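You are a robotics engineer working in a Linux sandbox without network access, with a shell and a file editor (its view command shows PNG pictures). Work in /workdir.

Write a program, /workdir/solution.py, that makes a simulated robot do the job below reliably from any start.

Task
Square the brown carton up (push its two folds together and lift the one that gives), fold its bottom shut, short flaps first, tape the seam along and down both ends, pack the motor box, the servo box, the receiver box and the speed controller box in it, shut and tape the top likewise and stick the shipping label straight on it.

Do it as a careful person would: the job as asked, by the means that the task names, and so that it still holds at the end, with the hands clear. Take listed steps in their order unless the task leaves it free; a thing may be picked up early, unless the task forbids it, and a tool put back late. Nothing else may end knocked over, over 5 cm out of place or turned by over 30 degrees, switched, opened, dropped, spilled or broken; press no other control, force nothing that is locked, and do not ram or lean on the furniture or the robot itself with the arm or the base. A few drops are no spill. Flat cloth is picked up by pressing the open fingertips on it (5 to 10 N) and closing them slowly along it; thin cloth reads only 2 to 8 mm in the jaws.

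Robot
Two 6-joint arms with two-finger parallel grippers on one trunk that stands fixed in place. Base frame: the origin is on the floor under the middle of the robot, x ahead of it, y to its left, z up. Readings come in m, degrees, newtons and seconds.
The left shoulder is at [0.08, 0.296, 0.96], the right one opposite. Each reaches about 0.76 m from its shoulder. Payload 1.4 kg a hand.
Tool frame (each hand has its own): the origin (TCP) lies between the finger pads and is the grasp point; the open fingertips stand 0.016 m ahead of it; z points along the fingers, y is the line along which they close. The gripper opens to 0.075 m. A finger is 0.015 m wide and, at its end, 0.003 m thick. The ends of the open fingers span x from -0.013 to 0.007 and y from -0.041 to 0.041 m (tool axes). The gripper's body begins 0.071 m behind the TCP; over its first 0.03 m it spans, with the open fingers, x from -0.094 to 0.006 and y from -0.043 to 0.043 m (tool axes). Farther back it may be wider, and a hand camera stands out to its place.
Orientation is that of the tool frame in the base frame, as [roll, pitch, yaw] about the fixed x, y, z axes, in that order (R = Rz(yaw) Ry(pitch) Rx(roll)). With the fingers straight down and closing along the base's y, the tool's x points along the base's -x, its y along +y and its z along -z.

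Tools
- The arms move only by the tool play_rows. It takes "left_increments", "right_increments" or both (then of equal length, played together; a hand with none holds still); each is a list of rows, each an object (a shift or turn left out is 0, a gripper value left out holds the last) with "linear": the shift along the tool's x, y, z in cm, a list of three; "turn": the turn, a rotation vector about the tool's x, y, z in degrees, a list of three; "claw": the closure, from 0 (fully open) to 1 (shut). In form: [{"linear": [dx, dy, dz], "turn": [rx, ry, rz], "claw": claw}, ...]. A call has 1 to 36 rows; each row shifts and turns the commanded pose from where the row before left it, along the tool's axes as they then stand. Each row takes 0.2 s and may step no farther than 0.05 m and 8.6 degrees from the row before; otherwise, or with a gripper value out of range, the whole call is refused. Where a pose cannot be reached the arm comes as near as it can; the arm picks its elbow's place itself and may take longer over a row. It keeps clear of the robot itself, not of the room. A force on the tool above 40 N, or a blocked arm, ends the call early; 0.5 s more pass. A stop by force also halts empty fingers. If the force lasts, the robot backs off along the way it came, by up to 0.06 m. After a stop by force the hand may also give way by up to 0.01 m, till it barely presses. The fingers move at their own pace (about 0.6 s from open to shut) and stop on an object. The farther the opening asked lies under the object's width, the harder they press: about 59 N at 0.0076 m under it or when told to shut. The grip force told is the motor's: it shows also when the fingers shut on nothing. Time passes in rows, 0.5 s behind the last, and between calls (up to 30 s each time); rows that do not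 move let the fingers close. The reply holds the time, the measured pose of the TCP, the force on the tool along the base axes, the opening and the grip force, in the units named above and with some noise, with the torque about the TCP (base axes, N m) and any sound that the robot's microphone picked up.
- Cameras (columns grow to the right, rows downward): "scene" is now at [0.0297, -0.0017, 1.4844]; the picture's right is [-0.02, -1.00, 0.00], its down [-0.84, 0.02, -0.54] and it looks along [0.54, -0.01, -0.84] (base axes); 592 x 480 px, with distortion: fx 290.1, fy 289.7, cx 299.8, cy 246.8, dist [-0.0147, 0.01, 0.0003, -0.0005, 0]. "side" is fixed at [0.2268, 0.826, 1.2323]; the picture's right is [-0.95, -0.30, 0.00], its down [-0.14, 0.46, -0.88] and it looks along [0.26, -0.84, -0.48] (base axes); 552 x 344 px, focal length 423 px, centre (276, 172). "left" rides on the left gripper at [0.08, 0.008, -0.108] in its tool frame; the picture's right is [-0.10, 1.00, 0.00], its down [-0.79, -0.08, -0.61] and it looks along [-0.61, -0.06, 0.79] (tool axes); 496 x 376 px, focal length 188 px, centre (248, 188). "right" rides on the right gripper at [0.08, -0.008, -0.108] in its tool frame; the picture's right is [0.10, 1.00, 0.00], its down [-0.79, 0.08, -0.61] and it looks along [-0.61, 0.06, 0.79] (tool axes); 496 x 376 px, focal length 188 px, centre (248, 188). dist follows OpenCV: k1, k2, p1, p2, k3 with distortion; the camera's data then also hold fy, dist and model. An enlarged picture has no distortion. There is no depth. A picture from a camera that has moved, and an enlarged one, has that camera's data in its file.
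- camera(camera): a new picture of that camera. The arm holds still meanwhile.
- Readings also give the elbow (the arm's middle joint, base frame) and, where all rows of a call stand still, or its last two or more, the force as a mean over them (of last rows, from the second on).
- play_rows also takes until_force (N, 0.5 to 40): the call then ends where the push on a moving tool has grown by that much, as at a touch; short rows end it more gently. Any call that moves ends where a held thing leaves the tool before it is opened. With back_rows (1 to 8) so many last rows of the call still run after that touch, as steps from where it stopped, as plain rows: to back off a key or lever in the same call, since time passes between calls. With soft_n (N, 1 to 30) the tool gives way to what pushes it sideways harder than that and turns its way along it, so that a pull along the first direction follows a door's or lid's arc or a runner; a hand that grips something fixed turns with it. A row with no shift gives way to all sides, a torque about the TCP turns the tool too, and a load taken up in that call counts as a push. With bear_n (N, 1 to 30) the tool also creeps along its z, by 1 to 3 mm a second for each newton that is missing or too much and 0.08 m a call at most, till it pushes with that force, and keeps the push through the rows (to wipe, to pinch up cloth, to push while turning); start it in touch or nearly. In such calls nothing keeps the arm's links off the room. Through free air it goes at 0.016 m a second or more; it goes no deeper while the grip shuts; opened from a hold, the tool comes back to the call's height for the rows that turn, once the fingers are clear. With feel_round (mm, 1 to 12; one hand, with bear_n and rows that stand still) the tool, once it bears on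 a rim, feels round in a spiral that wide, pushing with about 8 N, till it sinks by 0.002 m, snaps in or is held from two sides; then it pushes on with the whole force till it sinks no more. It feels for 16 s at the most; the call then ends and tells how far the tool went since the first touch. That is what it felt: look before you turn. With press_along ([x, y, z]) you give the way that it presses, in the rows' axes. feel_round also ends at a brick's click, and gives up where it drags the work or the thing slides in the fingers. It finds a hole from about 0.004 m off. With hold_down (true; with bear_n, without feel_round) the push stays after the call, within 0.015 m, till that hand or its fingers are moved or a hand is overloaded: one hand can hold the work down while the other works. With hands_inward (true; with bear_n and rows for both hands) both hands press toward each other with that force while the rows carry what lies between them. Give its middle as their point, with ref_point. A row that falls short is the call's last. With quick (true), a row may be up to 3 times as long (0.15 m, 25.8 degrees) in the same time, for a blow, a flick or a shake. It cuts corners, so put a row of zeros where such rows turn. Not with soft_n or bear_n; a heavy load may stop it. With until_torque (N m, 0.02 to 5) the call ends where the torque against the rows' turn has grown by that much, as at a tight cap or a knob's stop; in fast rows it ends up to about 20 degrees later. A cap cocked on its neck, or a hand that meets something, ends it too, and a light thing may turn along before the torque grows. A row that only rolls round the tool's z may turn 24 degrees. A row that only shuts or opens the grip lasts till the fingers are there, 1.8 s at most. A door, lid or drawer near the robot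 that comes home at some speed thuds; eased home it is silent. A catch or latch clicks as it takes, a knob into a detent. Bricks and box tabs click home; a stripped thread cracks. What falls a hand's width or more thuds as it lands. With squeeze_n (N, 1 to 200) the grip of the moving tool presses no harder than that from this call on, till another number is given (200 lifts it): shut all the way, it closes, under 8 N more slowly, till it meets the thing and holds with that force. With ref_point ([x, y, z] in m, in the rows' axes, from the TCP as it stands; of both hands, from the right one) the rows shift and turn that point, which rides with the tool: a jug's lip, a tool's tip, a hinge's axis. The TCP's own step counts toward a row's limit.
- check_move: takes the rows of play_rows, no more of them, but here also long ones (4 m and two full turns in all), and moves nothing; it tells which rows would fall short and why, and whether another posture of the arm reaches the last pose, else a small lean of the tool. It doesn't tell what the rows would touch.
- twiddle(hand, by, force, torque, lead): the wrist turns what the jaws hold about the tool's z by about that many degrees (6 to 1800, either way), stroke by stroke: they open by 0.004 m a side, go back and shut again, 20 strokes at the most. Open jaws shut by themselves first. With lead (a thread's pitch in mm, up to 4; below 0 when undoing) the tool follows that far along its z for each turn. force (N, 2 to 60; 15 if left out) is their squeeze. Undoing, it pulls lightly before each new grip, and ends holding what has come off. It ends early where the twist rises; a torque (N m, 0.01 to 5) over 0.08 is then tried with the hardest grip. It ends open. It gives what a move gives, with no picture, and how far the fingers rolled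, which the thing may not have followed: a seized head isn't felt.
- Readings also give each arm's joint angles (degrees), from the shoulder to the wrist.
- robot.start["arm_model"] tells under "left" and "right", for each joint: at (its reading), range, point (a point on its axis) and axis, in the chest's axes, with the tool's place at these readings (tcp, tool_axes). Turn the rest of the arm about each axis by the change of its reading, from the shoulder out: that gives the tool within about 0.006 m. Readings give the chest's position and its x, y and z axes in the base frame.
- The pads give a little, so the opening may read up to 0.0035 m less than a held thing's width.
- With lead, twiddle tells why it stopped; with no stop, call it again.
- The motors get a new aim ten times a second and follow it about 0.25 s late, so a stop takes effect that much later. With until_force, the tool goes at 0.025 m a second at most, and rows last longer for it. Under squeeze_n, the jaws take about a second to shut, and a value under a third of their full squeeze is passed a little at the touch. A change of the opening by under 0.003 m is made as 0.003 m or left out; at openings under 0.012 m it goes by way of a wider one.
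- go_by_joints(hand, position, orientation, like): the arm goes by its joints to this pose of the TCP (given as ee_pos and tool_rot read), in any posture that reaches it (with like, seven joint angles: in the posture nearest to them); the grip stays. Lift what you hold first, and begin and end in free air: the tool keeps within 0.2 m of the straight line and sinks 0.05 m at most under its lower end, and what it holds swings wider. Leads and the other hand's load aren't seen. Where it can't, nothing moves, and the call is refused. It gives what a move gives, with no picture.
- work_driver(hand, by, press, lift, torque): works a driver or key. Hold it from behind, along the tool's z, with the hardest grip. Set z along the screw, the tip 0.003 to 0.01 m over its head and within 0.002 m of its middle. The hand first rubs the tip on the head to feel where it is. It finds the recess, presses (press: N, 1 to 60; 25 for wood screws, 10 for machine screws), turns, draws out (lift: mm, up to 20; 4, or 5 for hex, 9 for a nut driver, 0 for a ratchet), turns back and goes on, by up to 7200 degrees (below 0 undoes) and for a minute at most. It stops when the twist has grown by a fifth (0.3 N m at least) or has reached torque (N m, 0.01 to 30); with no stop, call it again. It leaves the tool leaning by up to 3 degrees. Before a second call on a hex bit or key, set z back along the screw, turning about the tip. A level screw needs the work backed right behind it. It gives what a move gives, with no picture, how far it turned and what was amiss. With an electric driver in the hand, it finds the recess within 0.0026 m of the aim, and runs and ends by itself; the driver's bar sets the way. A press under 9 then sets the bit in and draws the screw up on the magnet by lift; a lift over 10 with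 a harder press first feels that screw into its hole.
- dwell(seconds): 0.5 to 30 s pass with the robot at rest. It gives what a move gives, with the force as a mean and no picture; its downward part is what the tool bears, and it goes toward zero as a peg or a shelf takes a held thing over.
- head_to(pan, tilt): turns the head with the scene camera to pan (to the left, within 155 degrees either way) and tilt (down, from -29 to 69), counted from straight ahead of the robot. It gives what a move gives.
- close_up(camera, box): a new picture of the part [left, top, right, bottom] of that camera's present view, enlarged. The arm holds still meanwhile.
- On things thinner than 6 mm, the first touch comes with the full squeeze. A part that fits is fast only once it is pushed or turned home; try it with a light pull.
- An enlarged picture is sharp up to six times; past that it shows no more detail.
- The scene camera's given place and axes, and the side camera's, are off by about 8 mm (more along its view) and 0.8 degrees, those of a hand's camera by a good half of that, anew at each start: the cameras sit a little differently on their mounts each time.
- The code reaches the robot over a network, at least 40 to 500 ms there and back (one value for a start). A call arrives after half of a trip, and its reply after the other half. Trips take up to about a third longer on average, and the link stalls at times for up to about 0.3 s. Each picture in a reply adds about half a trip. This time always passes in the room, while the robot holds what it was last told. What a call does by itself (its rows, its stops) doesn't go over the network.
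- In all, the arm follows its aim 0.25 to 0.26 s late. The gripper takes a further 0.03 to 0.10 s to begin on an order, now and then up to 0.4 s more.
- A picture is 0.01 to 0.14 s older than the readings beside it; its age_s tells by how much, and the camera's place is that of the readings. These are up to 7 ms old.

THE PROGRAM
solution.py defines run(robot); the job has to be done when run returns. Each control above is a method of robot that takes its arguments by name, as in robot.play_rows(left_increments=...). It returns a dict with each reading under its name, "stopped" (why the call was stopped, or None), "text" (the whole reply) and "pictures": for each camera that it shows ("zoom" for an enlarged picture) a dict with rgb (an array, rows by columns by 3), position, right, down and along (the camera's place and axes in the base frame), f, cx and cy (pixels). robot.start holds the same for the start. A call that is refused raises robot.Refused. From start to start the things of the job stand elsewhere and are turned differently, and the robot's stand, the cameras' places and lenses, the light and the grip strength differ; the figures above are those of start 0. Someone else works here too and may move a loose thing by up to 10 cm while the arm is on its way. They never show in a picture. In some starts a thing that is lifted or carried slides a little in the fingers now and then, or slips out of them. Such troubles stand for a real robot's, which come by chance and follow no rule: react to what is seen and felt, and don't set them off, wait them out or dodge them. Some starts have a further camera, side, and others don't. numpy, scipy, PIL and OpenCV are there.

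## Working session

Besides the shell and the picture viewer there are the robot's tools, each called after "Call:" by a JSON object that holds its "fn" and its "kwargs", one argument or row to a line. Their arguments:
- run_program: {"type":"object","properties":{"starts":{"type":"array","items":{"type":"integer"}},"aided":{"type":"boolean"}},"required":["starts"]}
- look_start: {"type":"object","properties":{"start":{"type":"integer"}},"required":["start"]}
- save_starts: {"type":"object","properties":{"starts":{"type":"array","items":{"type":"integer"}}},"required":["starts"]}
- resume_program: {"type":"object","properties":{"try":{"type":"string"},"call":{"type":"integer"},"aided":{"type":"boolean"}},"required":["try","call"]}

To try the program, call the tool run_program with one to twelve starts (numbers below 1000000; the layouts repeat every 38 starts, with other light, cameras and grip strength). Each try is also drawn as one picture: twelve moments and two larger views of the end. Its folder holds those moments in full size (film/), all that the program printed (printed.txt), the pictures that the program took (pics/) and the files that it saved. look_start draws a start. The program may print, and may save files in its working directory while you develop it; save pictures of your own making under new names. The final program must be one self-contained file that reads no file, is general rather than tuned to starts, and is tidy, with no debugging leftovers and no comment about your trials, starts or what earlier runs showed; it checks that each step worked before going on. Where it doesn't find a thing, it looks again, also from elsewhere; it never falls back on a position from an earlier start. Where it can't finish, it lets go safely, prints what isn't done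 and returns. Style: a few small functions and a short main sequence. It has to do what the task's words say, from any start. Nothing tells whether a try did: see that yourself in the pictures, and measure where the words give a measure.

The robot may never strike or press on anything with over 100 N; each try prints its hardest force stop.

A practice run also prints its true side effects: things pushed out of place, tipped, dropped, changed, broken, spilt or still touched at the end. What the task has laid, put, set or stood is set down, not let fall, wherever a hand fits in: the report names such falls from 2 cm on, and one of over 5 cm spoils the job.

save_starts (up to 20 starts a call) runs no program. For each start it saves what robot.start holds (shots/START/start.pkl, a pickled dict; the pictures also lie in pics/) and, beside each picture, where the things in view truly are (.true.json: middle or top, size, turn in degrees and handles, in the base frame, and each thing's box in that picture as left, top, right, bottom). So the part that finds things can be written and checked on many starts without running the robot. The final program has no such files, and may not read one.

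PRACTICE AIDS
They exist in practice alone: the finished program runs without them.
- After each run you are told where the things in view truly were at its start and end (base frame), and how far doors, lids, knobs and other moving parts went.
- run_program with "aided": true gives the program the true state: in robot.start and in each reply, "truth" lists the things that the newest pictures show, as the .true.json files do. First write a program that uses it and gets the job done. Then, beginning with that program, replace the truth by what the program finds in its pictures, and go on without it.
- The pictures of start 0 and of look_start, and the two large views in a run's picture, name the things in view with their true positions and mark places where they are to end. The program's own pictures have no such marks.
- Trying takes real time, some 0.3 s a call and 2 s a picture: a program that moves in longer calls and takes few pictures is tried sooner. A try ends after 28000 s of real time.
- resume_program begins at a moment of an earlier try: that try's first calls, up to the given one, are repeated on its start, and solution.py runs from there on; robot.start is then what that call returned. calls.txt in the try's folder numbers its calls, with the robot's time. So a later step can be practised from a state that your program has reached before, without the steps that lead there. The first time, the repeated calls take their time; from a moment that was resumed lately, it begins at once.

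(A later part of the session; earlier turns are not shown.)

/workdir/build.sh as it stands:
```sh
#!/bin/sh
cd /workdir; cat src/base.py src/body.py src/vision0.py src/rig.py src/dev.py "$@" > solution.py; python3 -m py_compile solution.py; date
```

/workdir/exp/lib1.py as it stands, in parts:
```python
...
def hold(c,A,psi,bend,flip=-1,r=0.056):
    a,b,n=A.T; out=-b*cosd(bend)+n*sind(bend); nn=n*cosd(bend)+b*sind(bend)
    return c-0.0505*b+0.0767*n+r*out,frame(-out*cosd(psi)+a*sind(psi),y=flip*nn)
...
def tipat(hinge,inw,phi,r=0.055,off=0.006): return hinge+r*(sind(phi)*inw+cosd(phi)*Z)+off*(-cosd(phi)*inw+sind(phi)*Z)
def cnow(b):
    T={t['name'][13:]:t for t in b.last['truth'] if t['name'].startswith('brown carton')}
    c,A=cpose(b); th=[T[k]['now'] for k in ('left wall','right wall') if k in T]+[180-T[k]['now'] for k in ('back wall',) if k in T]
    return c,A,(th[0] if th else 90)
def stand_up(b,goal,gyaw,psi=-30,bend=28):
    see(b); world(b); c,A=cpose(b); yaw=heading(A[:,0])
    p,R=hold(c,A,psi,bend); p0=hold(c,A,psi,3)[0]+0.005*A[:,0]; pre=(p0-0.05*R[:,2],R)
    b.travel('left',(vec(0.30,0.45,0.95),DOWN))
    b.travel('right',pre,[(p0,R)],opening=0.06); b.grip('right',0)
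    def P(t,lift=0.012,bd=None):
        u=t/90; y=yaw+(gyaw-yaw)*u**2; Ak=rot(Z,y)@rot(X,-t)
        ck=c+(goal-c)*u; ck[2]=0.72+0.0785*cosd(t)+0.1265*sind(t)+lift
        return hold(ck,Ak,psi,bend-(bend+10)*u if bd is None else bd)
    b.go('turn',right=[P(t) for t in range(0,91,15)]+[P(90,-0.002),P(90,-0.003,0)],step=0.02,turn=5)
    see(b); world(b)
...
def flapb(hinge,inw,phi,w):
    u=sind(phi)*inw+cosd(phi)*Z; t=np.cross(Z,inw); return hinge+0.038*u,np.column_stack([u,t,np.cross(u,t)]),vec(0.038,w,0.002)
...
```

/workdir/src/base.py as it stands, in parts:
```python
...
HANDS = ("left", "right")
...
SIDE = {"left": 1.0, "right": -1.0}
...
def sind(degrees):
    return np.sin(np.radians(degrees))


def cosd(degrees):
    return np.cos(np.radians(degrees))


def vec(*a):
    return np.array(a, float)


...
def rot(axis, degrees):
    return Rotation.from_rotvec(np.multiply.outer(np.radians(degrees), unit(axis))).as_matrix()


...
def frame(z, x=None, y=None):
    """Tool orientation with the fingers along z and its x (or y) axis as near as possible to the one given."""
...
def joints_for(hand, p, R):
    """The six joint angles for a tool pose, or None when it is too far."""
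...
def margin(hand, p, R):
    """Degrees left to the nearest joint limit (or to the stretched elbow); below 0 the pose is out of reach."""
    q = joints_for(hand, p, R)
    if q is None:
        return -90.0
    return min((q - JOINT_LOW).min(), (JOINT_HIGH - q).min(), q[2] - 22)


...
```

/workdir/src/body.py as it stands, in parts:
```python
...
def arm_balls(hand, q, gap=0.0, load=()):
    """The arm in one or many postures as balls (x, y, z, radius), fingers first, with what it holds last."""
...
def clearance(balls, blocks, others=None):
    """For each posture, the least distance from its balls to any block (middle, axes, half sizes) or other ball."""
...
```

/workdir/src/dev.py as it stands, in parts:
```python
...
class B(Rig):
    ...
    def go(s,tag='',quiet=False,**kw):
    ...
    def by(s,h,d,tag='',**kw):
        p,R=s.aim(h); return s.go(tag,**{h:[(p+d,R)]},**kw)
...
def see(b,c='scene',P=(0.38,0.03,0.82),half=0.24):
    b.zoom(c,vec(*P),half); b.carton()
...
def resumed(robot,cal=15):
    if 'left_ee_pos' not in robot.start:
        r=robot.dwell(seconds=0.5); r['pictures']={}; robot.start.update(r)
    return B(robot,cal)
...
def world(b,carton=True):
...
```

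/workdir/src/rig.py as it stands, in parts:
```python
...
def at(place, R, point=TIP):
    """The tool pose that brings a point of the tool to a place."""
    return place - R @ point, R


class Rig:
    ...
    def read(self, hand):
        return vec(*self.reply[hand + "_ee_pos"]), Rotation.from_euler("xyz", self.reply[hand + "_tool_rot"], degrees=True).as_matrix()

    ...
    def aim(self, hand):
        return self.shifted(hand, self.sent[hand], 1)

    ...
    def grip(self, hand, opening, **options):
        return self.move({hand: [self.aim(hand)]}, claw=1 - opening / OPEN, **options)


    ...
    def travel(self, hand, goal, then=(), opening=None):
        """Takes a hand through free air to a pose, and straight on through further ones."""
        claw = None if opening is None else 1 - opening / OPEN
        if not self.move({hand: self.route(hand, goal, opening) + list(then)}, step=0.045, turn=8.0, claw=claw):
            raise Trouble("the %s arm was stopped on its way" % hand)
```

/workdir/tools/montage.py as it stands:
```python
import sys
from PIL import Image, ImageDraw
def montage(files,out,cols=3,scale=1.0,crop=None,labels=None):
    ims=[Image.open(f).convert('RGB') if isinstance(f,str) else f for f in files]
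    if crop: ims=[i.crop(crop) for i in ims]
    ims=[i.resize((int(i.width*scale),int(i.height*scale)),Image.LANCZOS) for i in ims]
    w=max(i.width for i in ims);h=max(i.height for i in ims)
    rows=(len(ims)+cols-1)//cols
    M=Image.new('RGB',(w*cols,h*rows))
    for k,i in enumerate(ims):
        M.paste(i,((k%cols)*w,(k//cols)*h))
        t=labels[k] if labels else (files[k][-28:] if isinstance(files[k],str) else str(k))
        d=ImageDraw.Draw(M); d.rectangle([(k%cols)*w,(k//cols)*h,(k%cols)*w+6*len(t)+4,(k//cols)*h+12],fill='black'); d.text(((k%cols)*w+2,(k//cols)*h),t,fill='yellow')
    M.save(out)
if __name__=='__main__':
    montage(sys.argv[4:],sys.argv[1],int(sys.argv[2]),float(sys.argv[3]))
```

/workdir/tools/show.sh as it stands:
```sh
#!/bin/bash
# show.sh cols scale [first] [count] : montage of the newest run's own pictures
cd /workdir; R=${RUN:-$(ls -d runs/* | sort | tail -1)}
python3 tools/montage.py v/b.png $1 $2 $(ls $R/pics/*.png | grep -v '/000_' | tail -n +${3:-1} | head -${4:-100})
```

Call:
{"fn": "resume_program", "kwargs": {
  "try": "runs/015_start15",
  "call": 15,
  "aided": true
}}

```text
start 15: the program ran to its end; ended at 84 s after 20 calls; force stops 0; side effects: spares carton back bottom is still touched; picture: runs/032_start15/film.png
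truly, at the start (base frame, m): brown carton middle [0.373, 0.127, 0.722], turned -94.0 degrees; motor box middle [0.569, -0.27, 0.739], turned -101.0 degrees; brown carton inside top [0.328, 0.13, 0.798], turned -94.0 degrees; servo box middle [0.447, -0.374, 0.735], turned 75.0 degrees; receiver box middle [0.429, -0.224, 0.732], turned 34.0 degrees; speed controller box middle [0.54, -0.132, 0.734], turned -75.0 degrees; shipping label middle [0.555, 0.377, 0.795], turned -91.0 degrees; brown carton left wall middle [0.375, 0.157, 0.728], turned to 2.0 degrees (shut 90.0, open 0.0); brown carton left bottom flap middle [0.29, 0.162, 0.728], turned to 0.0 degrees (shut 90.0, open 0.0); brown carton front bottom flap middle [0.284, 0.133, 0.722], turned to 0.0 degrees (shut 90.0, open 0.0); brown carton left top flap middle [0.46, 0.152, 0.728], turned to 0.0 degrees (shut 90.0, open 0.0); brown carton front top flap middle [0.462, 0.122, 0.722], turned to 0.0 degrees (shut 90.0, open 0.0); brown carton back wall middle [0.364, -0.022, 0.731], turned to 178.0 degrees (shut 90.0, open 0.0); brown carton back bottom flap middle [0.275, -0.017, 0.731], turned to 0.0 degrees (shut 90.0, open 0.0); brown carton back top flap middle [0.452, -0.028, 0.731], turned to 0.0 degrees (shut 90.0, open 0.0); brown carton right wall middle [0.362, -0.053, 0.724], turned to 2.0 degrees (shut 90.0, open 0.0)
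truly, at the end (base frame, m): brown carton middle [0.336, 0.065, 0.847], turned -135.0 degrees; motor box middle [0.569, -0.27, 0.739], turned -101.0 degrees; brown carton inside top [0.39, 0.01, 0.891], turned -135.0 degrees; servo box middle [0.447, -0.374, 0.735], turned 75.0 degrees; receiver box middle [0.429, -0.224, 0.732], turned 34.0 degrees; speed controller box middle [0.54, -0.132, 0.734], turned -75.0 degrees; shipping label middle [0.555, 0.377, 0.795], turned -91.0 degrees; brown carton back bottom flap middle [0.459, -0.025, 0.935], turned to 2.1 degrees (shut 90.0, open 0.0); brown carton left bottom flap middle [0.474, 0.094, 0.931], turned to 1.5 degrees (shut 90.0, open 0.0); brown carton back wall middle [0.46, -0.026, 0.846], turned to 80.9 degrees (shut 90.0, open 0.0); brown carton right bottom flap middle [0.322, -0.056, 0.931], turned to -0.2 degrees (shut 90.0, open 0.0); brown carton front bottom flap middle [0.337, 0.065, 0.935], turned to 0.3 degrees (shut 90.0, open 0.0); brown carton left wall middle [0.474, 0.095, 0.846], turned to 99.1 degrees (shut 90.0, open 0.0); brown carton right wall middle [0.322, -0.056, 0.847], turned to 99.1 degrees (shut 90.0, open 0.0); brown carton back top flap middle [0.459, -0.025, 0.758], turned to 1.5 degrees (shut 90.0, open 0.0); brown carton left top flap middle [0.475, 0.095, 0.761], turned to -1.4 degrees (shut 90.0, open 0.0)
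truly, parts that move: brown carton left wall turns from 90 (shut) to 0 (open) degrees: 2 at the start, 2 to 130.7 on the way, 99.1 at the end; brown carton left bottom flap turns from 90 (shut) to 0 (open) degrees: 0 at the start, -0.3 to 4.9 on the way, 1.5 at the end; brown carton front bottom flap turns from 90 (shut) to 0 (open) degrees: 0 at the start, 0 to 0.4 on the way, 0.3 at the end; brown carton left top flap turns from 90 (shut) to 0 (open) degrees: 0 at the start, -1.5 to 1.2 on the way, -1.4 at the end; brown carton front top flap turns from 90 (shut) to 0 (open) degrees: 0 at the start, 0 to 0.1 on the way, 0.1 at the end; brown carton back wall turns from 90 (shut) to 0 (open) degrees: 178 at the start, 49.3 to 178 on the way, 80.9 at the end; brown carton back bottom flap turns from 90 (shut) to 0 (open) degrees: 0 at the start, -20.8 to 2.6 on the way, 2.1 at the end; brown carton back top flap turns from 90 (shut) to 0 (open) degrees: 0 at the start, -0.6 to 4.1 on the way, 1.5 at the end
   carton ([0.368, 0.11, 0.722], -95.0, 0) {'left wall': 86.4, 'right wall': 86.4}
turn r t=50.2 at [ 0.4578 -0.0251  0.9588] err [ 3.5 -0.9  8.8] rot [-0.4 -2.2 -0.1] F [-7.3, -4.9, 6.3] gap 0.0026 
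   carton ([0.379, 0.106, 0.847], -136.0, 90) {'back B': 2.0, 'left wall': 76.3, 'right wall': 76.3}
[0.4183 0.0401 0.847 ] 76.3
pick [(np.float64(0.6433393210865024), (90, 40, -90), 20, 11, 32), (np.float64(0.646981343497237), (120, 20, 30), 20, 10, 41), (np.float64(0.6674437909726667), (90, 50, -60), 23, 10, 50)]
fold l t=57.1 at [0.4813 0.0971 0.9505] err [ 9.   7.  -1.9] rot [ 1.  -2.1  0.4] F [5.3, 3.3, 1.6] gap 0.0 
   carton ([0.33, 0.06, 0.846], -136.0, 90) {'left B': 4.9, 'left wall': 102.2, 'right wall': 102.2}
fold l t=59.2 at [0.4696 0.0876 0.9293] err [13.3 13.1 -5.2] rot [ 2.9 -3.3  1.2] F [11.0, 6.2, 2.2] gap 0.0 
   carton ([0.314, 0.031, 0.846], -136.0, 90) {'left B': 4.8, 'left wall': 115.1, 'right wall': 115.1}
fold l t=61.3 at [0.451  0.0746 0.905 ] err [ 2.1  7.4 -2.7] rot [ 2.1 -0.5  0.9] F [3.8, 2.0, 1.1] gap 0.0 
   carton ([0.306, -0.01, 0.846], -136.0, 90) {'left wall': 130.7, 'right wall': 130.7}
fold l t=63.4 at [0.4559 0.0742 0.8733] err [0.6 0.7 2.2] rot [-1.   0.2  0.2] F [-0.6, 1.2, 2.0] gap 0.0 
   carton ([0.31, -0.007, 0.847], -136.0, 90) {'back B': 2.5, 'back T': 3.8, 'left wall': 128.0, 'right wall': 128.0}
back l t=66.6 at [0.4783 0.0981 1.0022] err [-1.1  1.1 -1. ] rot [0.3 0.1 0.1] F [-7.5, 0.2, -3.5] gap 0.0 
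   carton ([0.336, 0.064, 0.847], -135.0, 90) {'back B': 2.1, 'back T': 1.9, 'left wall': 99.1, 'right wall': 99.1}
   carton ([0.336, 0.065, 0.847], -135.0, 90) {'back B': 2.1, 'left wall': 99.1, 'right wall': 99.1}
```

```bash
cd /workdir && tools/show.sh 3 0.7 4; head -12 runs/032*/printed.txt | cut -c1-250
```

```text
   carton ([0.368, 0.11, 0.722], -95.0, 0) {'left wall': 86.4, 'right wall': 86.4}
turn r t=50.2 at [ 0.4578 -0.0251  0.9588] err [ 3.5 -0.9  8.8] rot [-0.4 -2.2 -0.1] F [-7.3, -4.9, 6.3] gap 0.0026 
   carton ([0.379, 0.106, 0.847], -136.0, 90) {'back B': 2.0, 'left wall': 76.3, 'right wall': 76.3}
[0.4183 0.0401 0.847 ] 76.3
pick [(np.float64(0.6433393210865024), (90, 40, -90), 20, 11, 32), (np.float64(0.646981343497237), (120, 20, 30), 20, 10, 41), (np.float64(0.6674437909726667), (90, 50, -60), 23, 10, 50)]
fold l t=57.1 at [0.4813 0.0971 0.9505] err [ 9.   7.  -1.9] rot [ 1.  -2.1  0.4] F [5.3, 3.3, 1.6] gap 0.0 
   carton ([0.33, 0.06, 0.846], -136.0, 90) {'left B': 4.9, 'left wall': 102.2, 'right wall': 102.2}
fold l t=59.2 at [0.4696 0.0876 0.9293] err [13.3 13.1 -5.2] rot [ 2.9 -3.3  1.2] F [11.0, 6.2, 2.2] gap 0.0 
   carton ([0.314, 0.031, 0.846], -136.0, 90) {'left B': 4.8, 'left wall': 115.1, 'right wall': 115.1}
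fold l t=61.3 at [0.451  0.0746 0.905 ] err [ 2.1  7.4 -2.7] rot [ 2.1 -0.5  0.9] F [3.8, 2.0, 1.1] gap 0.0 
   carton ([0.306, -0.01, 0.846], -136.0, 90) {'left wall': 130.7, 'right wall': 130.7}
fold l t=63.4 at [0.4559 0.0742 0.8733] err [0.6 0.7 2.2] rot [-1.   0.2  0.2] F [-0.6, 1.2, 2.0] gap 0.0 
```

View /workdir/v/b.png

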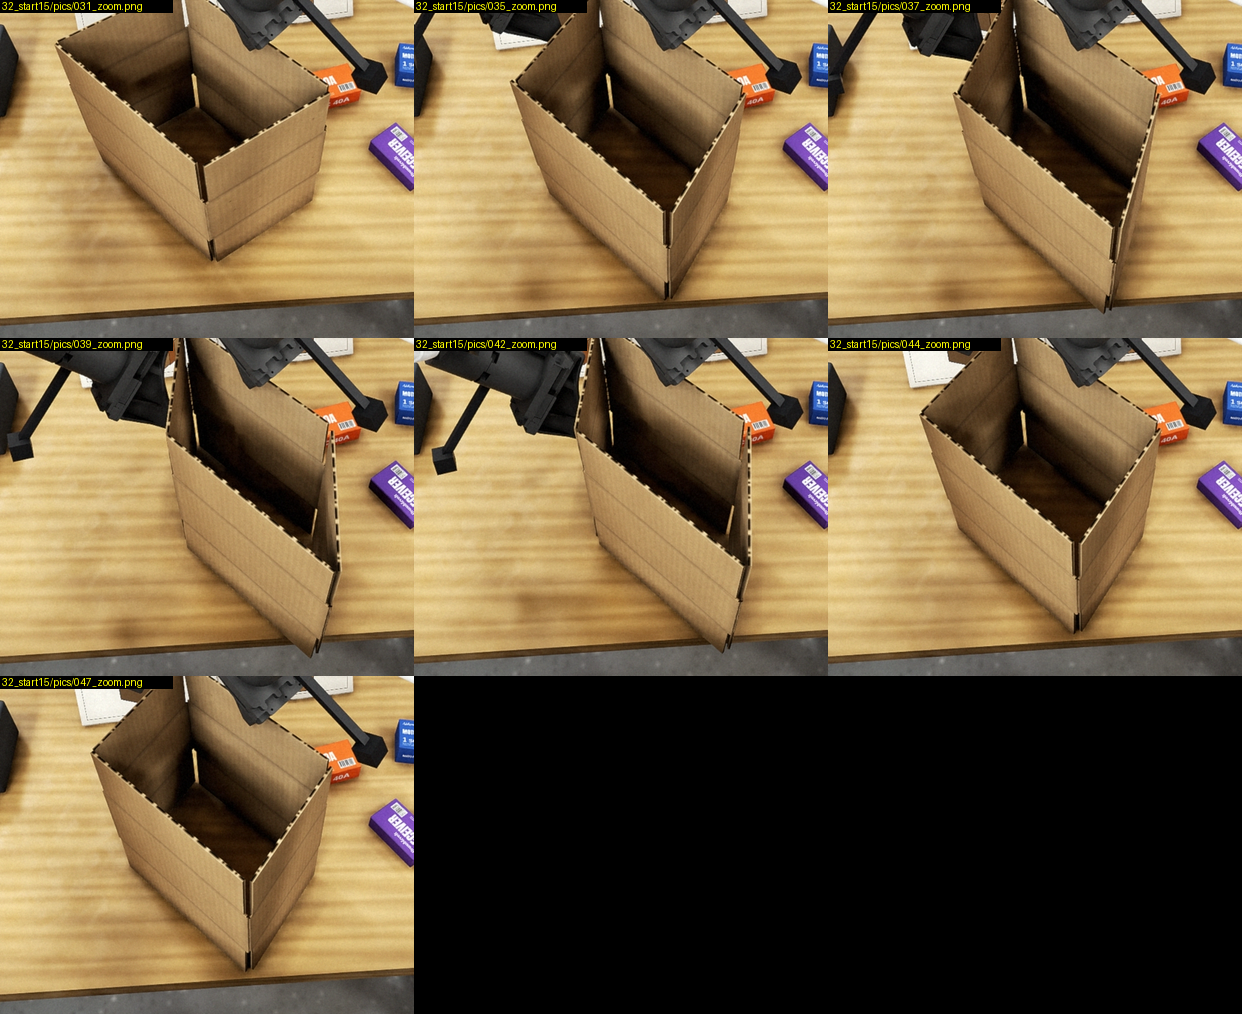

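```bash
cd /workdir && cat > tools/k8.py <<'E'
exec(open('/workdir/tools/common.py').read()); exec(open('/workdir/exp/lib1.py').read())
for cx in (0.38,0.42,0.46):
  for top in (0.8935,0.825):
    c=vec(cx,0,top); a=-Y; n=X; hinge=c-0.105*a
    PR=hold(vec(cx,0,top-0.047),rot(Z,-90)@rot(X,-90),-30,0); ob=arm_balls('right',joints_for('right',*PR))[0]
    for flip in (1,-1):
      out=[]
      for lean in (0,10,20,30,40,50):
        R=frame(-Z*cosd(lean)+a*sind(lean),x=flip*a); res=[]
        for f in (0,45,90,125):
            P=at(tipat(hinge,a,f,0.06)+0.018*n,R); m=margin('left',*P)
            if m<0: res.append(None); continue
            B=arm_balls('left',joints_for('left',*P),0.075)[0]
            res.append((round(m),round(1000*min(clearance(B[2:14],[flapb(hinge,a,f,0.07)])+0.012,clearance(B[14:],[flapb(hinge,a,f,0.07)]))),round(1000*clearance(B,[flapb(c+k*0.077*n,-k*n,0,0.105) for k in (1,-1)])),round(1000*clearance(B,[],ob))))
        print(cx,top,flip,lean,res)
E
python3 tools/k8.py | grep -v None | grep "^0.42\|^0.46 0.89"
```

```text
Traceback (most recent call last):
  File "/workdir/tools/k8.py", line 5, in <module>
    PR=hold(vec(cx,0,top-0.047),rot(Z,-90)@rot(X,-90),-30,0); ob=arm_balls('right',joints_for('right',*PR))[0]
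                                                                 ~~~~~~~~~^^^^^^^^^^^^^^^^^^^^^^^^^^^^^^^^^
  File "<string>", line 21, in arm_balls
  File "<string>", line 99, in links
TypeError: unsupported operand type(s) for *: 'float' and 'NoneType'
```

```bash
cd /workdir && sed -i 's/,-30,0); ob=/,-45,0); print(cx,top,"R",[round(margin("right",*hold(vec(cx,0,top-0.047),rot(Z,-90)@rot(X,-90),p,0))) for p in (-20,-30,-45,-55)]); ob=/' tools/k8.py && python3 tools/k8.py | grep -v None | grep "R\|^0.42\|^0.46 0.89"
```

```text
0.38 0.8935 R [5, 21, 40, 40]
0.38 0.825 R [25, 37, 49, 40]
0.42 0.8935 R [-90, -90, 31, 39]
0.42 0.8935 1 10 [(11, 14, 12, 31), (5, 27, 7, 0), (2, 29, 7, -5), (3, 22, 7, 11)]
0.42 0.8935 1 20 [(14, 17, 13, 57), (8, 29, 6, 17), (5, 28, 7, -2), (6, 15, 7, 21)]
0.42 0.8935 1 30 [(17, 20, 14, 82), (10, 30, 6, 39), (7, 26, 6, 14), (8, 6, 7, 34)]
0.42 0.8935 1 40 [(20, 23, 14, 96), (12, 30, 7, 52), (8, 23, 7, 38), (9, 2, 7, 55)]
0.42 0.8935 1 50 [(23, 26, 14, 96), (13, 30, 7, 53), (8, 19, 7, 51), (9, 6, 7, 80)]
0.42 0.8935 -1 10 [(8, 12, 10, 28), (8, 25, 7, -11), (16, 30, 6, -29), (24, 24, 6, -34)]
0.42 0.8935 -1 20 [(15, 15, 12, 49), (17, 27, 6, 5), (26, 29, 7, -3), (33, 21, 7, -3)]
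0.42 0.8935 -1 30 [(21, 17, 14, 71), (26, 29, 6, 26), (35, 28, 7, 17), (42, 18, 6, 24)]
0.42 0.8935 -1 40 [(27, 20, 14, 93), (34, 30, 7, 48), (44, 26, 7, 36), (51, 14, 7, 38)]
0.42 0.8935 -1 50 [(32, 23, 14, 96), (41, 30, 7, 53), (42, 23, 7, 44), (42, 10, 7, 52)]
0.42 0.825 R [-1, 27, 46, 39]
0.42 0.825 1 10 [(11, 14, 12, 31), (5, 27, 7, 0), (2, 29, 7, -5), (3, 22, 7, 11)]
0.42 0.825 1 20 [(14, 17, 13, 57), (8, 29, 7, 17), (5, 28, 7, -2), (6, 15, 6, 21)]
0.42 0.825 1 30 [(17, 20, 14, 82), (10, 30, 6, 39), (7, 26, 7, 14), (8, 6, 7, 34)]
0.42 0.825 1 40 [(20, 23, 14, 96), (12, 30, 7, 52), (8, 23, 7, 38), (9, 2, 6, 55)]
0.42 0.825 1 50 [(23, 26, 14, 96), (13, 30, 7, 53), (8, 19, 7, 51), (9, 6, 7, 80)]
0.42 0.825 -1 0 [(16, 10, 9, 11), (14, 22, 6, -11), (19, 30, 7, -46), (27, 27, 7, -45)]
0.42 0.825 -1 10 [(24, 12, 10, 28), (24, 25, 6, -11), (30, 30, 7, -29), (37, 24, 7, -34)]
0.42 0.825 -1 20 [(30, 15, 12, 49), (32, 27, 6, 5), (40, 29, 6, -3), (46, 21, 6, -3)]
0.42 0.825 -1 30 [(36, 17, 14, 71), (40, 29, 7, 26), (49, 28, 6, 17), (55, 18, 7, 24)]
0.42 0.825 -1 40 [(41, 20, 14, 93), (48, 30, 7, 48), (52, 26, 6, 36), (52, 14, 7, 38)]
0.42 0.825 -1 50 [(39, 23, 14, 96), (41, 30, 6, 53), (42, 23, 7, 44), (42, 10, 7, 52)]
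0.46 0.8935 R [-90, -90, -90, 24]Traceback (most recent call last):
  File "/workdir/tools/k8.py", line 5, in <module>
    PR=hold(vec(cx,0,top-0.047),rot(Z,-90)@rot(X,-90),-45,0); print(cx,top,"R",[round(margin("right",*hold(vec(cx,0,top-0.047),rot(Z,-90)@rot(X,-90),p,0))) for p in (-20,-30,-45,-55)]); ob=arm_balls('right',joints_for('right',*PR))[0]
                                                                                                                                                                                             ~~~~~~~~~^^^^^^^^^^^^^^^^^^^^^^^^^^^^^^^^^
  File "<string>", line 21, in arm_balls
  File "<string>", line 99, in links
TypeError: unsupported operand type(s) for *: 'float' and 'NoneType'
```

```bash
cd /workdir && cat > exp/e18.py <<'E'
def run(robot):
    b=resumed(robot)
    stand_up(b,vec(0.41,0.0,0),-90,psi=-45,bend=26)
    c,A,th=cnow(b); print(c,th); a,_,n=A.T
    back=vec(*(c+0.075*(a*cosd(th)+n*sind(th)))[:2],0.8935)-0.075*a*cosd(th)*0; print(back); back=vec(*b.T['brown carton back wall']['centre'][:2],0.8935); top=back-0.0768*n; print(back)
    hinge=top-0.105*a
    R=frame(-Z*cosd(40)+a*sind(40),x=-a)
    def P(phi,off=0.006,dz=0): return at(tipat(hinge,a,phi,0.062,off=off)+dz*Z+0.017*n,R)
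    b.travel('left',P(0,0.05,0.02),opening=0.075)
    for seg in ((0,15),(30,),(45,60),(75,90),(110,130)):
        b.go('fold',left=[P(f) for f in seg],step=0.012); see(b)
    b.go('back',left=[P(f,0.012) for f in (110,90,70,50)]+[P(40,0.03,0.04)],step=0.02); see(b)
    robot.dwell(seconds=15); see(b)
E
./build.sh exp/lib1.py exp/e18.py
```

```text
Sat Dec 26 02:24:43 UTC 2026
```

Call:
{"fn": "resume_program", "kwargs": {
  "try": "runs/015_start15",
  "call": 15,
  "aided": true
}}

```text
start 15: the program ran to its end; ended at 87 s after 22 calls; force stops 1, the hardest at 54 N; side effects: spares carton back bottom is still touched; picture: runs/033_start15/film.png
truly, at the start (base frame, m): brown carton middle [0.373, 0.127, 0.722], turned -94.0 degrees; motor box middle [0.569, -0.27, 0.739], turned -101.0 degrees; brown carton inside top [0.328, 0.13, 0.798], turned -94.0 degrees; servo box middle [0.447, -0.374, 0.735], turned 75.0 degrees; receiver box middle [0.429, -0.224, 0.732], turned 34.0 degrees; speed controller box middle [0.54, -0.132, 0.734], turned -75.0 degrees; shipping label middle [0.555, 0.377, 0.795], turned -91.0 degrees; brown carton left wall middle [0.375, 0.157, 0.728], turned to 2.0 degrees (shut 90.0, open 0.0); brown carton left bottom flap middle [0.29, 0.162, 0.728], turned to 0.0 degrees (shut 90.0, open 0.0); brown carton front bottom flap middle [0.284, 0.133, 0.722], turned to 0.0 degrees (shut 90.0, open 0.0); brown carton left top flap middle [0.46, 0.152, 0.728], turned to 0.0 degrees (shut 90.0, open 0.0); brown carton front top flap middle [0.462, 0.122, 0.722], turned to 0.0 degrees (shut 90.0, open 0.0); brown carton back wall middle [0.364, -0.022, 0.731], turned to 178.0 degrees (shut 90.0, open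 0.0); brown carton back bottom flap middle [0.275, -0.017, 0.731], turned to 0.0 degrees (shut 90.0, open 0.0); brown carton back top flap middle [0.452, -0.028, 0.731], turned to 0.0 degrees (shut 90.0, open 0.0); brown carton right wall middle [0.362, -0.053, 0.724], turned to 2.0 degrees (shut 90.0, open 0.0)
truly, at the end (base frame, m): brown carton middle [0.344, -0.053, 0.857], turned -92.0 degrees; motor box middle [0.569, -0.27, 0.739], turned -101.0 degrees; brown carton inside top [0.42, -0.05, 0.903], turned -92.0 degrees; servo box middle [0.447, -0.374, 0.735], turned 75.0 degrees; receiver box middle [0.429, -0.224, 0.732], turned 34.0 degrees; speed controller box middle [0.529, -0.178, 0.734], turned -76.0 degrees; shipping label middle [0.555, 0.377, 0.795], turned -91.0 degrees; brown carton back bottom flap middle [0.491, -0.005, 0.944], turned to -0.0 degrees (shut 90.0, open 0.0); brown carton left bottom flap middle [0.42, 0.081, 0.929], turned to 1.4 degrees (shut 90.0, open 0.0); brown carton back wall middle [0.493, -0.015, 0.856], turned to 74.0 degrees (shut 90.0, open 0.0); brown carton right bottom flap middle [0.414, -0.13, 0.953], turned to -0.0 degrees (shut 90.0, open 0.0); brown carton left wall middle [0.421, 0.072, 0.844], turned to 106.0 degrees (shut 90.0, open 0.0); brown carton front bottom flap middle [0.343, -0.042, 0.946], turned to 0.3 degrees (shut 90.0, open 0.0); brown carton right wall middle [0.416, -0.14, 0.869], turned to 106.0 degrees (shut 90.0, open 0.0); brown carton back top flap middle [0.503, -0.026, 0.768], turned to -11.9 degrees (shut 90.0, open 0.0); brown carton left top flap middle [0.423, 0.063, 0.76], turned to -0.7 degrees (shut 90.0, open 0.0)
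truly, parts that move: brown carton left wall turns from 90 (shut) to 0 (open) degrees: 2 at the start, 2 to 106.7 on the way, 106 at the end; brown carton left bottom flap turns from 90 (shut) to 0 (open) degrees: 0 at the start, 0 to 14.8 on the way, 1.4 at the end; brown carton front bottom flap turns from 90 (shut) to 0 (open) degrees: 0 at the start, 0 to 0.4 on the way, 0.3 at the end; brown carton left top flap turns from 90 (shut) to 0 (open) degrees: 0 at the start, -1.1 to 1.2 on the way, -0.7 at the end; brown carton front top flap turns from 90 (shut) to 0 (open) degrees: 0 at the start, 0 to 0.1 on the way, 0.1 at the end; brown carton back wall turns from 90 (shut) to 0 (open) degrees: 178 at the start, 73.3 to 178 on the way, 74 at the end; brown carton back bottom flap turns from 90 (shut) to 0 (open) degrees: 0 at the start, -20.2 to 3.3 on the way, -0 at the end; brown carton back top flap turns from 90 (shut) to 0 (open) degrees: 0 at the start, -28.5 to 0 on the way, -11.9 at the end
   carton ([0.368, 0.11, 0.722], -95.0, 0) {'left wall': 86.4, 'right wall': 86.4}
turn r t=51.0 at [0.5105 0.0152 0.9756] err [23.8 15.2 25.6] rot [ 4.3 -8.1  1.4] F [-2.8, 0.3, 11.4] gap 0.0027 
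   carton ([0.379, 0.058, 0.85], -90.0, 84) {'back B': 2.6, 'back T': -1.7, 'left wall': 71.8, 'right wall': 71.8}
[0.4514 0.0343 0.8593] 71.8
[0.5219 0.0106 0.8935]
[0.524  0.012  0.8935]
fold l t=58.3 at [0.4651 0.1328 0.9501] err [-0.5 13.1 -3.5] rot [2.7 0.2 1.1] F [-0.8, 8.0, 1.1] gap 0.075 
   carton ([0.365, 0.011, 0.851], -89.0, 84) {'back B': 1.6, 'back T': -6.1, 'left B': 6.1, 'left wall': 88.6, 'right wall': 88.6}
fold l t=60.1 at [0.4669 0.1259 0.9459] err [ 1.4 21.7 -3.8] rot [4.5 0.5 2.6] F [-8.6, 13.6, 3.4] gap 0.0749 
   carton ([0.364, 0.005, 0.853], -90.0, 85) {'back B': 2.5, 'back T': -10.7, 'left B': 7.9, 'left wall': 88.9, 'right wall': 88.9}
fold l t=62.2 at [0.4673 0.1101 0.93  ] err [ 2.1 30.8 -0.4] rot [ 6.4 -0.1  3.4] F [-1.1, 20.2, 13.0] gap 0.0749 
   carton ([0.352, -0.005, 0.855], -92.0, 90) {'back B': 3.3, 'back T': -26.1, 'left B': 14.5, 'left wall': 87.0, 'right wall': 87.0}
fold l t=64.3 at [0.4639 0.0923 0.8982] err [-1.2 24.3 -2.6] rot [5.4 0.4 1.8] F [3.1, 11.2, 10.9] gap 0.0749 
   carton ([0.343, -0.047, 0.855], -91.0, 89) {'back T': -28.4, 'left B': 14.8, 'left wall': 103.0, 'right wall': 103.0}
    ['stopped in row 4 (left hand): the force on the tool passed its limit at 54 N (the readings are from after the stop); the commanded pose is now the measured one']
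    STOP stopped in row 4 (left hand): the force on the tool passed its limit at 54 N (the readings are from after the stop); the commanded pose is now the measured one [('left', array([0.4647, 0.0936, 0.8956]), array([ 18.,  32.,  85.,  47.,  53., -64.]), array([-2. ,  8.7, 11.2]))]
fold l t=66.4 at [0.4647 0.0936 0.8956] err [-0.5 15.  36.6] rot [1.6 0.4 2.3] F [-2.0, 8.7, 11.2] gap 0.075 STOP
   carton ([0.345, -0.051, 0.856], -91.0, 89) {'back T': -26.7, 'left B': 10.5, 'left wall': 103.8, 'right wall': 103.8}
back l t=70.2 at [0.4631 0.1115 0.989 ] err [ -2.5  -1.6 -10.3] rot [ 0.8  1.  -0.3] F [5.9, -1.9, 1.0] gap 0.075 
   carton ([0.345, -0.055, 0.857], -91.0, 89) {'back T': -11.9, 'left wall': 106.7, 'right wall': 106.7}
   carton ([0.344, -0.053, 0.857], -92.0, 89) {'back T': -11.9, 'left wall': 106.0, 'right wall': 106.0}
```

```bash
cd /workdir && tools/show.sh 4 0.7 4; head -7 runs/033*/printed.txt | cut -c1-250
```

```text
   carton ([0.368, 0.11, 0.722], -95.0, 0) {'left wall': 86.4, 'right wall': 86.4}
turn r t=51.0 at [0.5105 0.0152 0.9756] err [23.8 15.2 25.6] rot [ 4.3 -8.1  1.4] F [-2.8, 0.3, 11.4] gap 0.0027 
   carton ([0.379, 0.058, 0.85], -90.0, 84) {'back B': 2.6, 'back T': -1.7, 'left wall': 71.8, 'right wall': 71.8}
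[0.4514 0.0343 0.8593] 71.8
[0.5219 0.0106 0.8935]
[0.524  0.012  0.8935]
fold l t=58.3 at [0.4651 0.1328 0.9501] err [-0.5 13.1 -3.5] rot [2.7 0.2 1.1] F [-0.8, 8.0, 1.1] gap 0.075 
```

View /workdir/v/b.png

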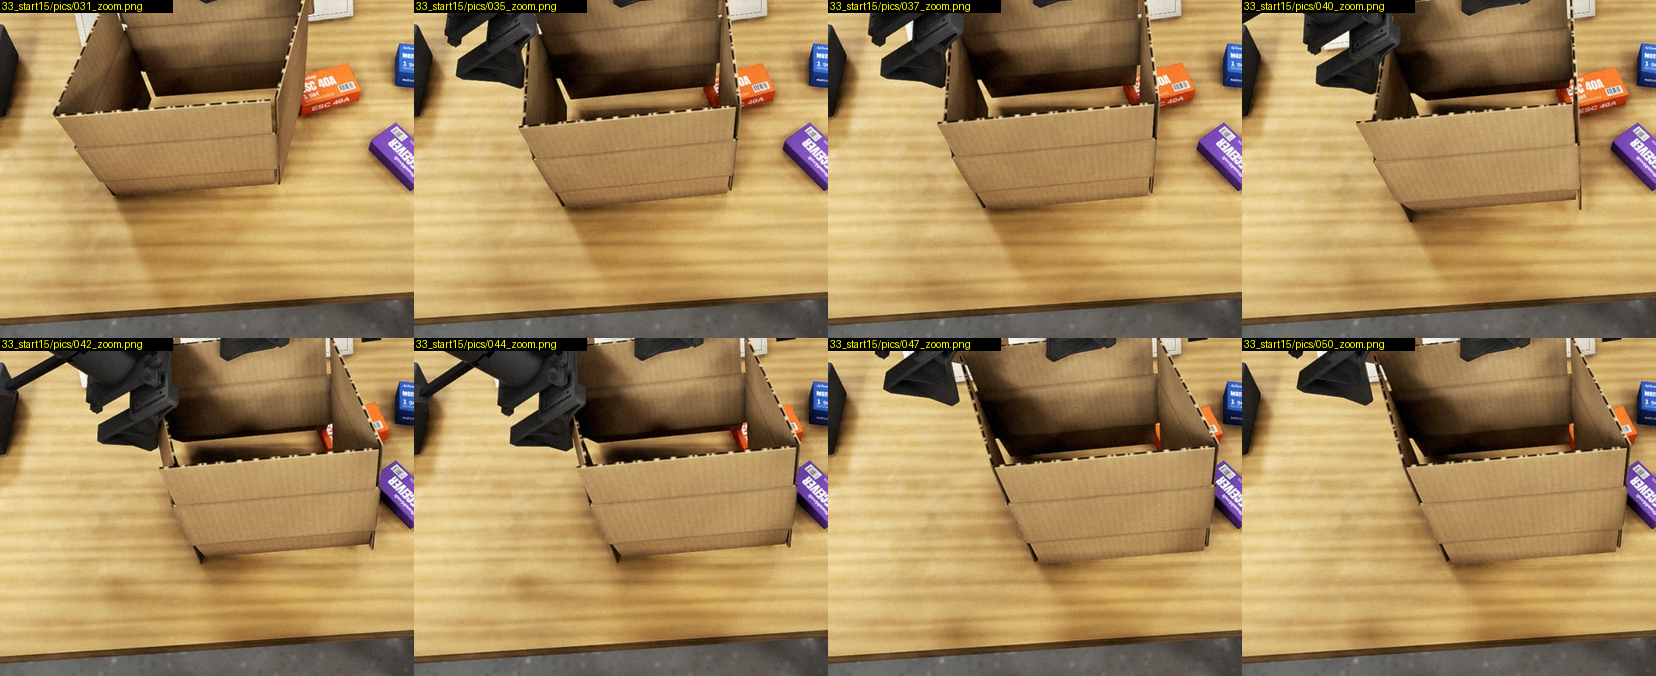

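```bash
cd /workdir && python3 - <<'E'
s=open('exp/lib1.py').read()
s=s.replace("return hold(ck,Ak,psi,bend-(bend+10)*u if bd is None else bd)","return hold(ck,Ak,psi,bend-bend*u if bd is None else bd)")
s=s.replace("[P(90,-0.002),P(90,-0.003,0)]","[P(90,-0.002),P(90,-0.004,10)]").replace("lift=0.012,bd=None","lift=0.02,bd=None")
open('exp/lib1.py','w').write(s)
E
sed -i 's/vec(0.41,0.0,0),-90/vec(0.385,0.055,0),-90/' exp/e18.py; ./build.sh exp/lib1.py exp/e18.py
```

```text
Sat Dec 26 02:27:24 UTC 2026
```

Call:
{"fn": "resume_program", "kwargs": {
  "try": "runs/015_start15",
  "call": 15,
  "aided": true
}}

```text
start 15: the program ran to its end; ended at 88 s after 22 calls; force stops 0; side effects: spares carton back bottom is still touched; picture: runs/034_start15/film.png
truly, at the start (base frame, m): brown carton middle [0.373, 0.127, 0.722], turned -94.0 degrees; motor box middle [0.569, -0.27, 0.739], turned -101.0 degrees; brown carton inside top [0.328, 0.13, 0.798], turned -94.0 degrees; servo box middle [0.447, -0.374, 0.735], turned 75.0 degrees; receiver box middle [0.429, -0.224, 0.732], turned 34.0 degrees; speed controller box middle [0.54, -0.132, 0.734], turned -75.0 degrees; shipping label middle [0.555, 0.377, 0.795], turned -91.0 degrees; brown carton left wall middle [0.375, 0.157, 0.728], turned to 2.0 degrees (shut 90.0, open 0.0); brown carton left bottom flap middle [0.29, 0.162, 0.728], turned to 0.0 degrees (shut 90.0, open 0.0); brown carton front bottom flap middle [0.284, 0.133, 0.722], turned to 0.0 degrees (shut 90.0, open 0.0); brown carton left top flap middle [0.46, 0.152, 0.728], turned to 0.0 degrees (shut 90.0, open 0.0); brown carton front top flap middle [0.462, 0.122, 0.722], turned to 0.0 degrees (shut 90.0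, open 0.0); brown carton back wall middle [0.364, -0.022, 0.731], turned to 178.0 degrees (shut 90.0, open 0.0); brown carton back bottom flap middle [0.275, -0.017, 0.731], turned to 0.0 degrees (shut 90.0, open 0.0); brown carton back top flap middle [0.452, -0.028, 0.731], turned to 0.0 degrees (shut 90.0, open 0.0); brown carton right wall middle [0.362, -0.053, 0.724], turned to 2.0 degrees (shut 90.0, open 0.0)
truly, at the end (base frame, m): brown carton middle [0.324, 0.018, 0.847], turned -91.0 degrees; motor box middle [0.569, -0.27, 0.739], turned -101.0 degrees; brown carton inside top [0.4, 0.016, 0.891], turned -91.0 degrees; receiver box middle [0.429, -0.224, 0.732], turned 34.0 degrees; speed controller box middle [0.54, -0.132, 0.734], turned -75.0 degrees; shipping label middle [0.555, 0.377, 0.795], turned -91.0 degrees; brown carton back bottom flap middle [0.477, 0.054, 0.935], turned to -6.7 degrees (shut 90.0, open 0.0); brown carton left bottom flap middle [0.401, 0.142, 0.931], turned to 1.3 degrees (shut 90.0, open 0.0); brown carton back wall middle [0.473, 0.054, 0.846], turned to 74.6 degrees (shut 90.0, open 0.0); brown carton right bottom flap middle [0.396, -0.071, 0.931], turned to -0.0 degrees (shut 90.0, open 0.0); brown carton front bottom flap middle [0.324, 0.018, 0.935], turned to 0.3 degrees (shut 90.0, open 0.0); brown carton left wall middle [0.4, 0.143, 0.846], turned to 105.4 degrees (shut 90.0, open 0.0); brown carton right wall middle [0.396, -0.071, 0.846], turned to 105.4 degrees (shut 90.0, open 0.0); brown carton back top flap middle [0.469, 0.054, 0.758], turned to 5.4 degrees (shut 90.0, open 0.0); brown carton left top flap middle [0.4, 0.144, 0.761], turned to -1.4 degrees (shut 90.0, open 0.0); brown carton right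 top flap middle [0.396, -0.07, 0.761], turned to 0.7 degrees (shut 90.0, open 0.0)
truly, parts that move: brown carton left wall turns from 90 (shut) to 0 (open) degrees: 2 at the start, 2 to 135 on the way, 105.4 at the end; brown carton left bottom flap turns from 90 (shut) to 0 (open) degrees: 0 at the start, 0 to 12.3 on the way, 1.3 at the end; brown carton front bottom flap turns from 90 (shut) to 0 (open) degrees: 0 at the start, 0 to 0.4 on the way, 0.3 at the end; brown carton left top flap turns from 90 (shut) to 0 (open) degrees: 0 at the start, -11.4 to 1.2 on the way, -1.4 at the end; brown carton front top flap turns from 90 (shut) to 0 (open) degrees: 0 at the start, 0 to 0.1 on the way, 0.1 at the end; brown carton back wall turns from 90 (shut) to 0 (open) degrees: 178 at the start, 45 to 178 on the way, 74.6 at the end; brown carton back bottom flap turns from 90 (shut) to 0 (open) degrees: 0 at the start, -20.1 to 0 on the way, -6.7 at the end; brown carton back top flap turns from 90 (shut) to 0 (open) degrees: 0 at the start, 0 to 19 on the way, 5.4 at the end
   carton ([0.368, 0.11, 0.722], -95.0, 0) {'left wall': 86.4, 'right wall': 86.4}
turn r t=51.2 at [0.4747 0.0585 0.9584] err [ 3.3  3.5 10.3] rot [ 1.2 -1.5 -0. ] F [-3.0, -2.1, 8.6] gap 0.0027 
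   carton ([0.31, 0.073, 0.846], -91.0, 90) {'back B': -8.4, 'left wall': 85.3, 'right wall': 85.3}
[0.3865 0.0661 0.846 ] 85.3
[0.4612 0.0592 0.8935]
[0.463  0.059  0.8935]
fold l t=59.1 at [0.4035 0.1727 0.9623] err [-0.8  5.8 -3. ] rot [1.  0.4 0.7] F [2.2, 3.3, 0.6] gap 0.075 
   carton ([0.31, 0.055, 0.846], -91.0, 90) {'back B': -8.5, 'left B': 8.0, 'left wall': 92.5, 'right wall': 92.5}
fold l t=60.8 at [0.4018 0.1612 0.9574] err [-2.3  9.9 -3.1] rot [2.1 0.9 1.1] F [-0.5, 3.6, 0.9] gap 0.0749 
   carton ([0.315, 0.018, 0.847], -91.0, 90) {'back B': -8.5, 'left B': 12.3, 'left wall': 106.5, 'right wall': 106.5}
fold l t=63.0 at [0.3958 0.1363 0.9386] err [-8.1  9.8 -1.4] rot [2.1 2.1 1.2] F [-2.1, 4.8, 2.9] gap 0.0749 
   carton ([0.356, -0.046, 0.848], -91.0, 91) {'back B': -6.9, 'left B': 10.8, 'left wall': 135.0, 'right wall': 135.0}
fold l t=65.2 at [0.3943 0.1279 0.9128] err [-9.5 12.7  3. ] rot [1.9 2.5 1.5] F [-7.0, 10.2, 14.8] gap 0.0744 
   carton ([0.365, -0.048, 0.846], -91.0, 90) {'back B': -6.5, 'back T': 8.9, 'left B': 11.0, 'left T': -4.3, 'left wall': 135.0, 'right wall': 135.0}
fold l t=67.3 at [0.4064 0.1251 0.8862] err [ 2.6 -0.8 17.6] rot [-3.  -0.9  0.4] F [-12.0, 16.2, 31.4] gap 0.0742 
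   carton ([0.381, -0.051, 0.846], -92.0, 92) {'back B': -2.1, 'back T': 19.0, 'left B': 5.3, 'left T': -11.4, 'left wall': 135.0, 'right wall': 135.0}
back l t=71.0 at [0.4035 0.1627 1.0091] err [-0.8  2.4 -1.5] rot [0.4 0.1 0.1] F [-3.4, -0.5, -2.5] gap 0.075 
   carton ([0.325, 0.017, 0.847], -92.0, 90) {'back B': -6.6, 'back T': 6.4, 'left wall': 105.4, 'right wall': 105.4}
   carton ([0.324, 0.018, 0.847], -91.0, 90) {'back B': -6.7, 'back T': 5.4, 'left wall': 105.4, 'right wall': 105.4}
```

```bash
cd /workdir && tools/show.sh 4 0.7 4; head -5 runs/034*/printed.txt | cut -c1-250
```

```text
   carton ([0.368, 0.11, 0.722], -95.0, 0) {'left wall': 86.4, 'right wall': 86.4}
turn r t=51.2 at [0.4747 0.0585 0.9584] err [ 3.3  3.5 10.3] rot [ 1.2 -1.5 -0. ] F [-3.0, -2.1, 8.6] gap 0.0027 
   carton ([0.31, 0.073, 0.846], -91.0, 90) {'back B': -8.4, 'left wall': 85.3, 'right wall': 85.3}
[0.3865 0.0661 0.846 ] 85.3
[0.4612 0.0592 0.8935]
```

View /workdir/v/b.png

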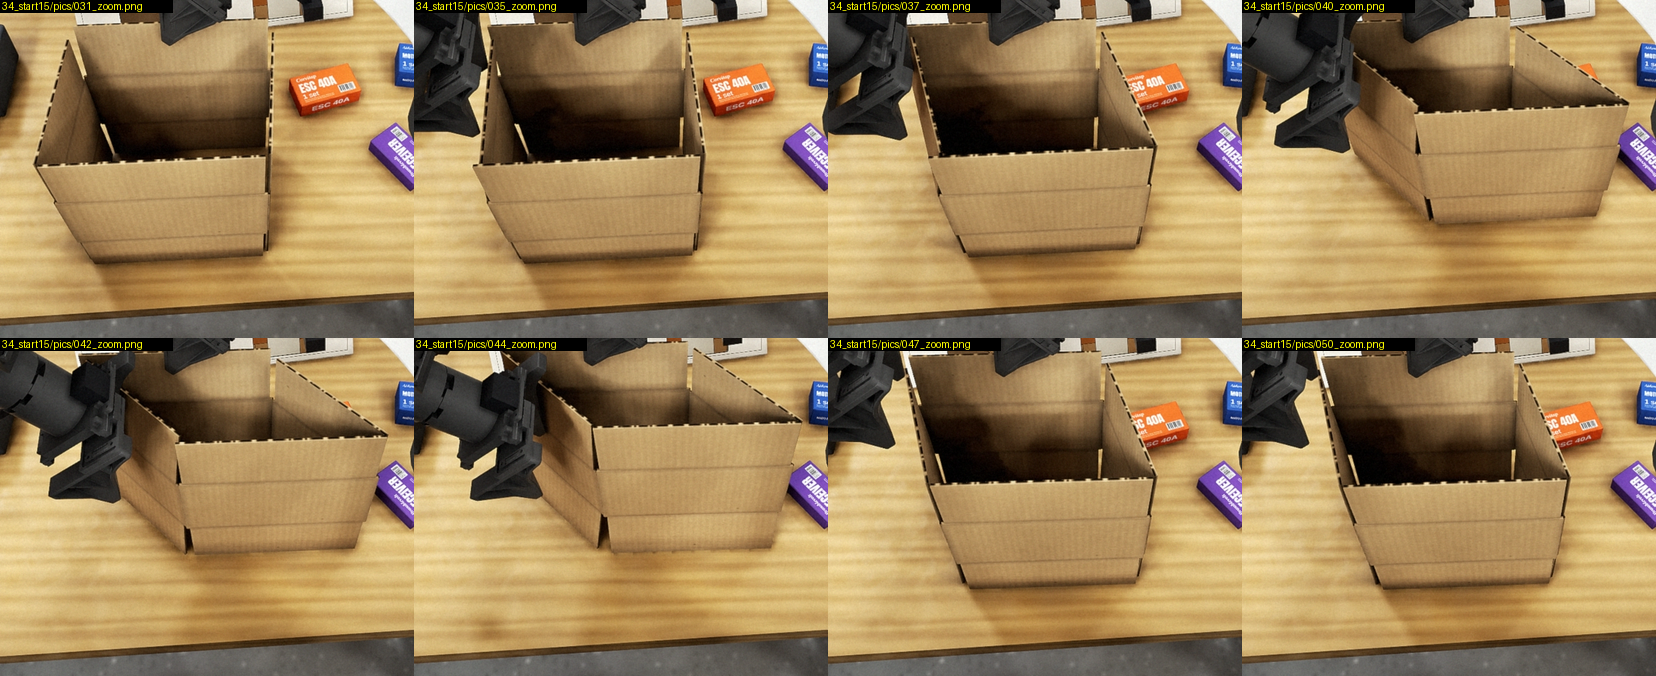

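```bash
cd /workdir && sed -n 17,32p runs/034_start15/calls.txt | tr '\n' ';'; cat > exp/e19.py <<'E'
def run(robot):
    b=resumed(robot)
    b.grip('right',0.04); b.by('right',-0.05*b.aim('right')[1][:,2]); see(b); world(b)
    c,A,th=cnow(b); print(c,th); a,_,n=A.T
    front=vec(*b.T['brown carton']['centre'][:2],0.8935); w=a*cosd(th)+n*sind(th); top=front+0.0768*w; print(top)
    def P(h,phi,off=0.006,dz=0):
        inw=SIDE[h]*a
        return at(tipat(top-0.105*inw,inw,phi,0.058,off=off)+dz*Z,frame(-Z*cosd(40)+inw*sind(40),x=-inw))
    for h in ('right','left'): b.travel(h,P(h,0,0.04,0.02),opening=0.075)
    b.go('near',**{h:[P(h,0,0.006)] for h in HANDS},step=0.012); see(b)
    b.go('fold',**{h:[P(h,f) for f in (20,45,70,90)] for h in HANDS},step=0.04); see(b)
    b.go('fold',**{h:[P(h,f) for f in (110,130)] for h in HANDS},step=0.012); see(b)
    b.go('back',**{h:[P(h,f,0.012) for f in (110,90,70,50)]+[P(h,30,0.03,0.04)] for h in HANDS},step=0.02); see(b)
    robot.dwell(seconds=15); see(b)
E
./build.sh exp/lib1.py exp/e19.py
```

```text
17 35.3 s close_up;18 37.2 s play_rows;19 43.9 s play_rows;20 45.4 s play_rows;21 51.2 s play_rows;22 51.5 s close_up;23 56.9 s play_rows;24 59.1 s play_rows;25 59.5 s close_up;26 60.8 s play_rows;27 61.2 s close_up;28 63.0 s play_rows;29 63.4 s close_up;30 65.2 s play_rows;31 65.5 s close_up;32 67.3 s play_rows;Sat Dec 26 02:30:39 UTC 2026
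```

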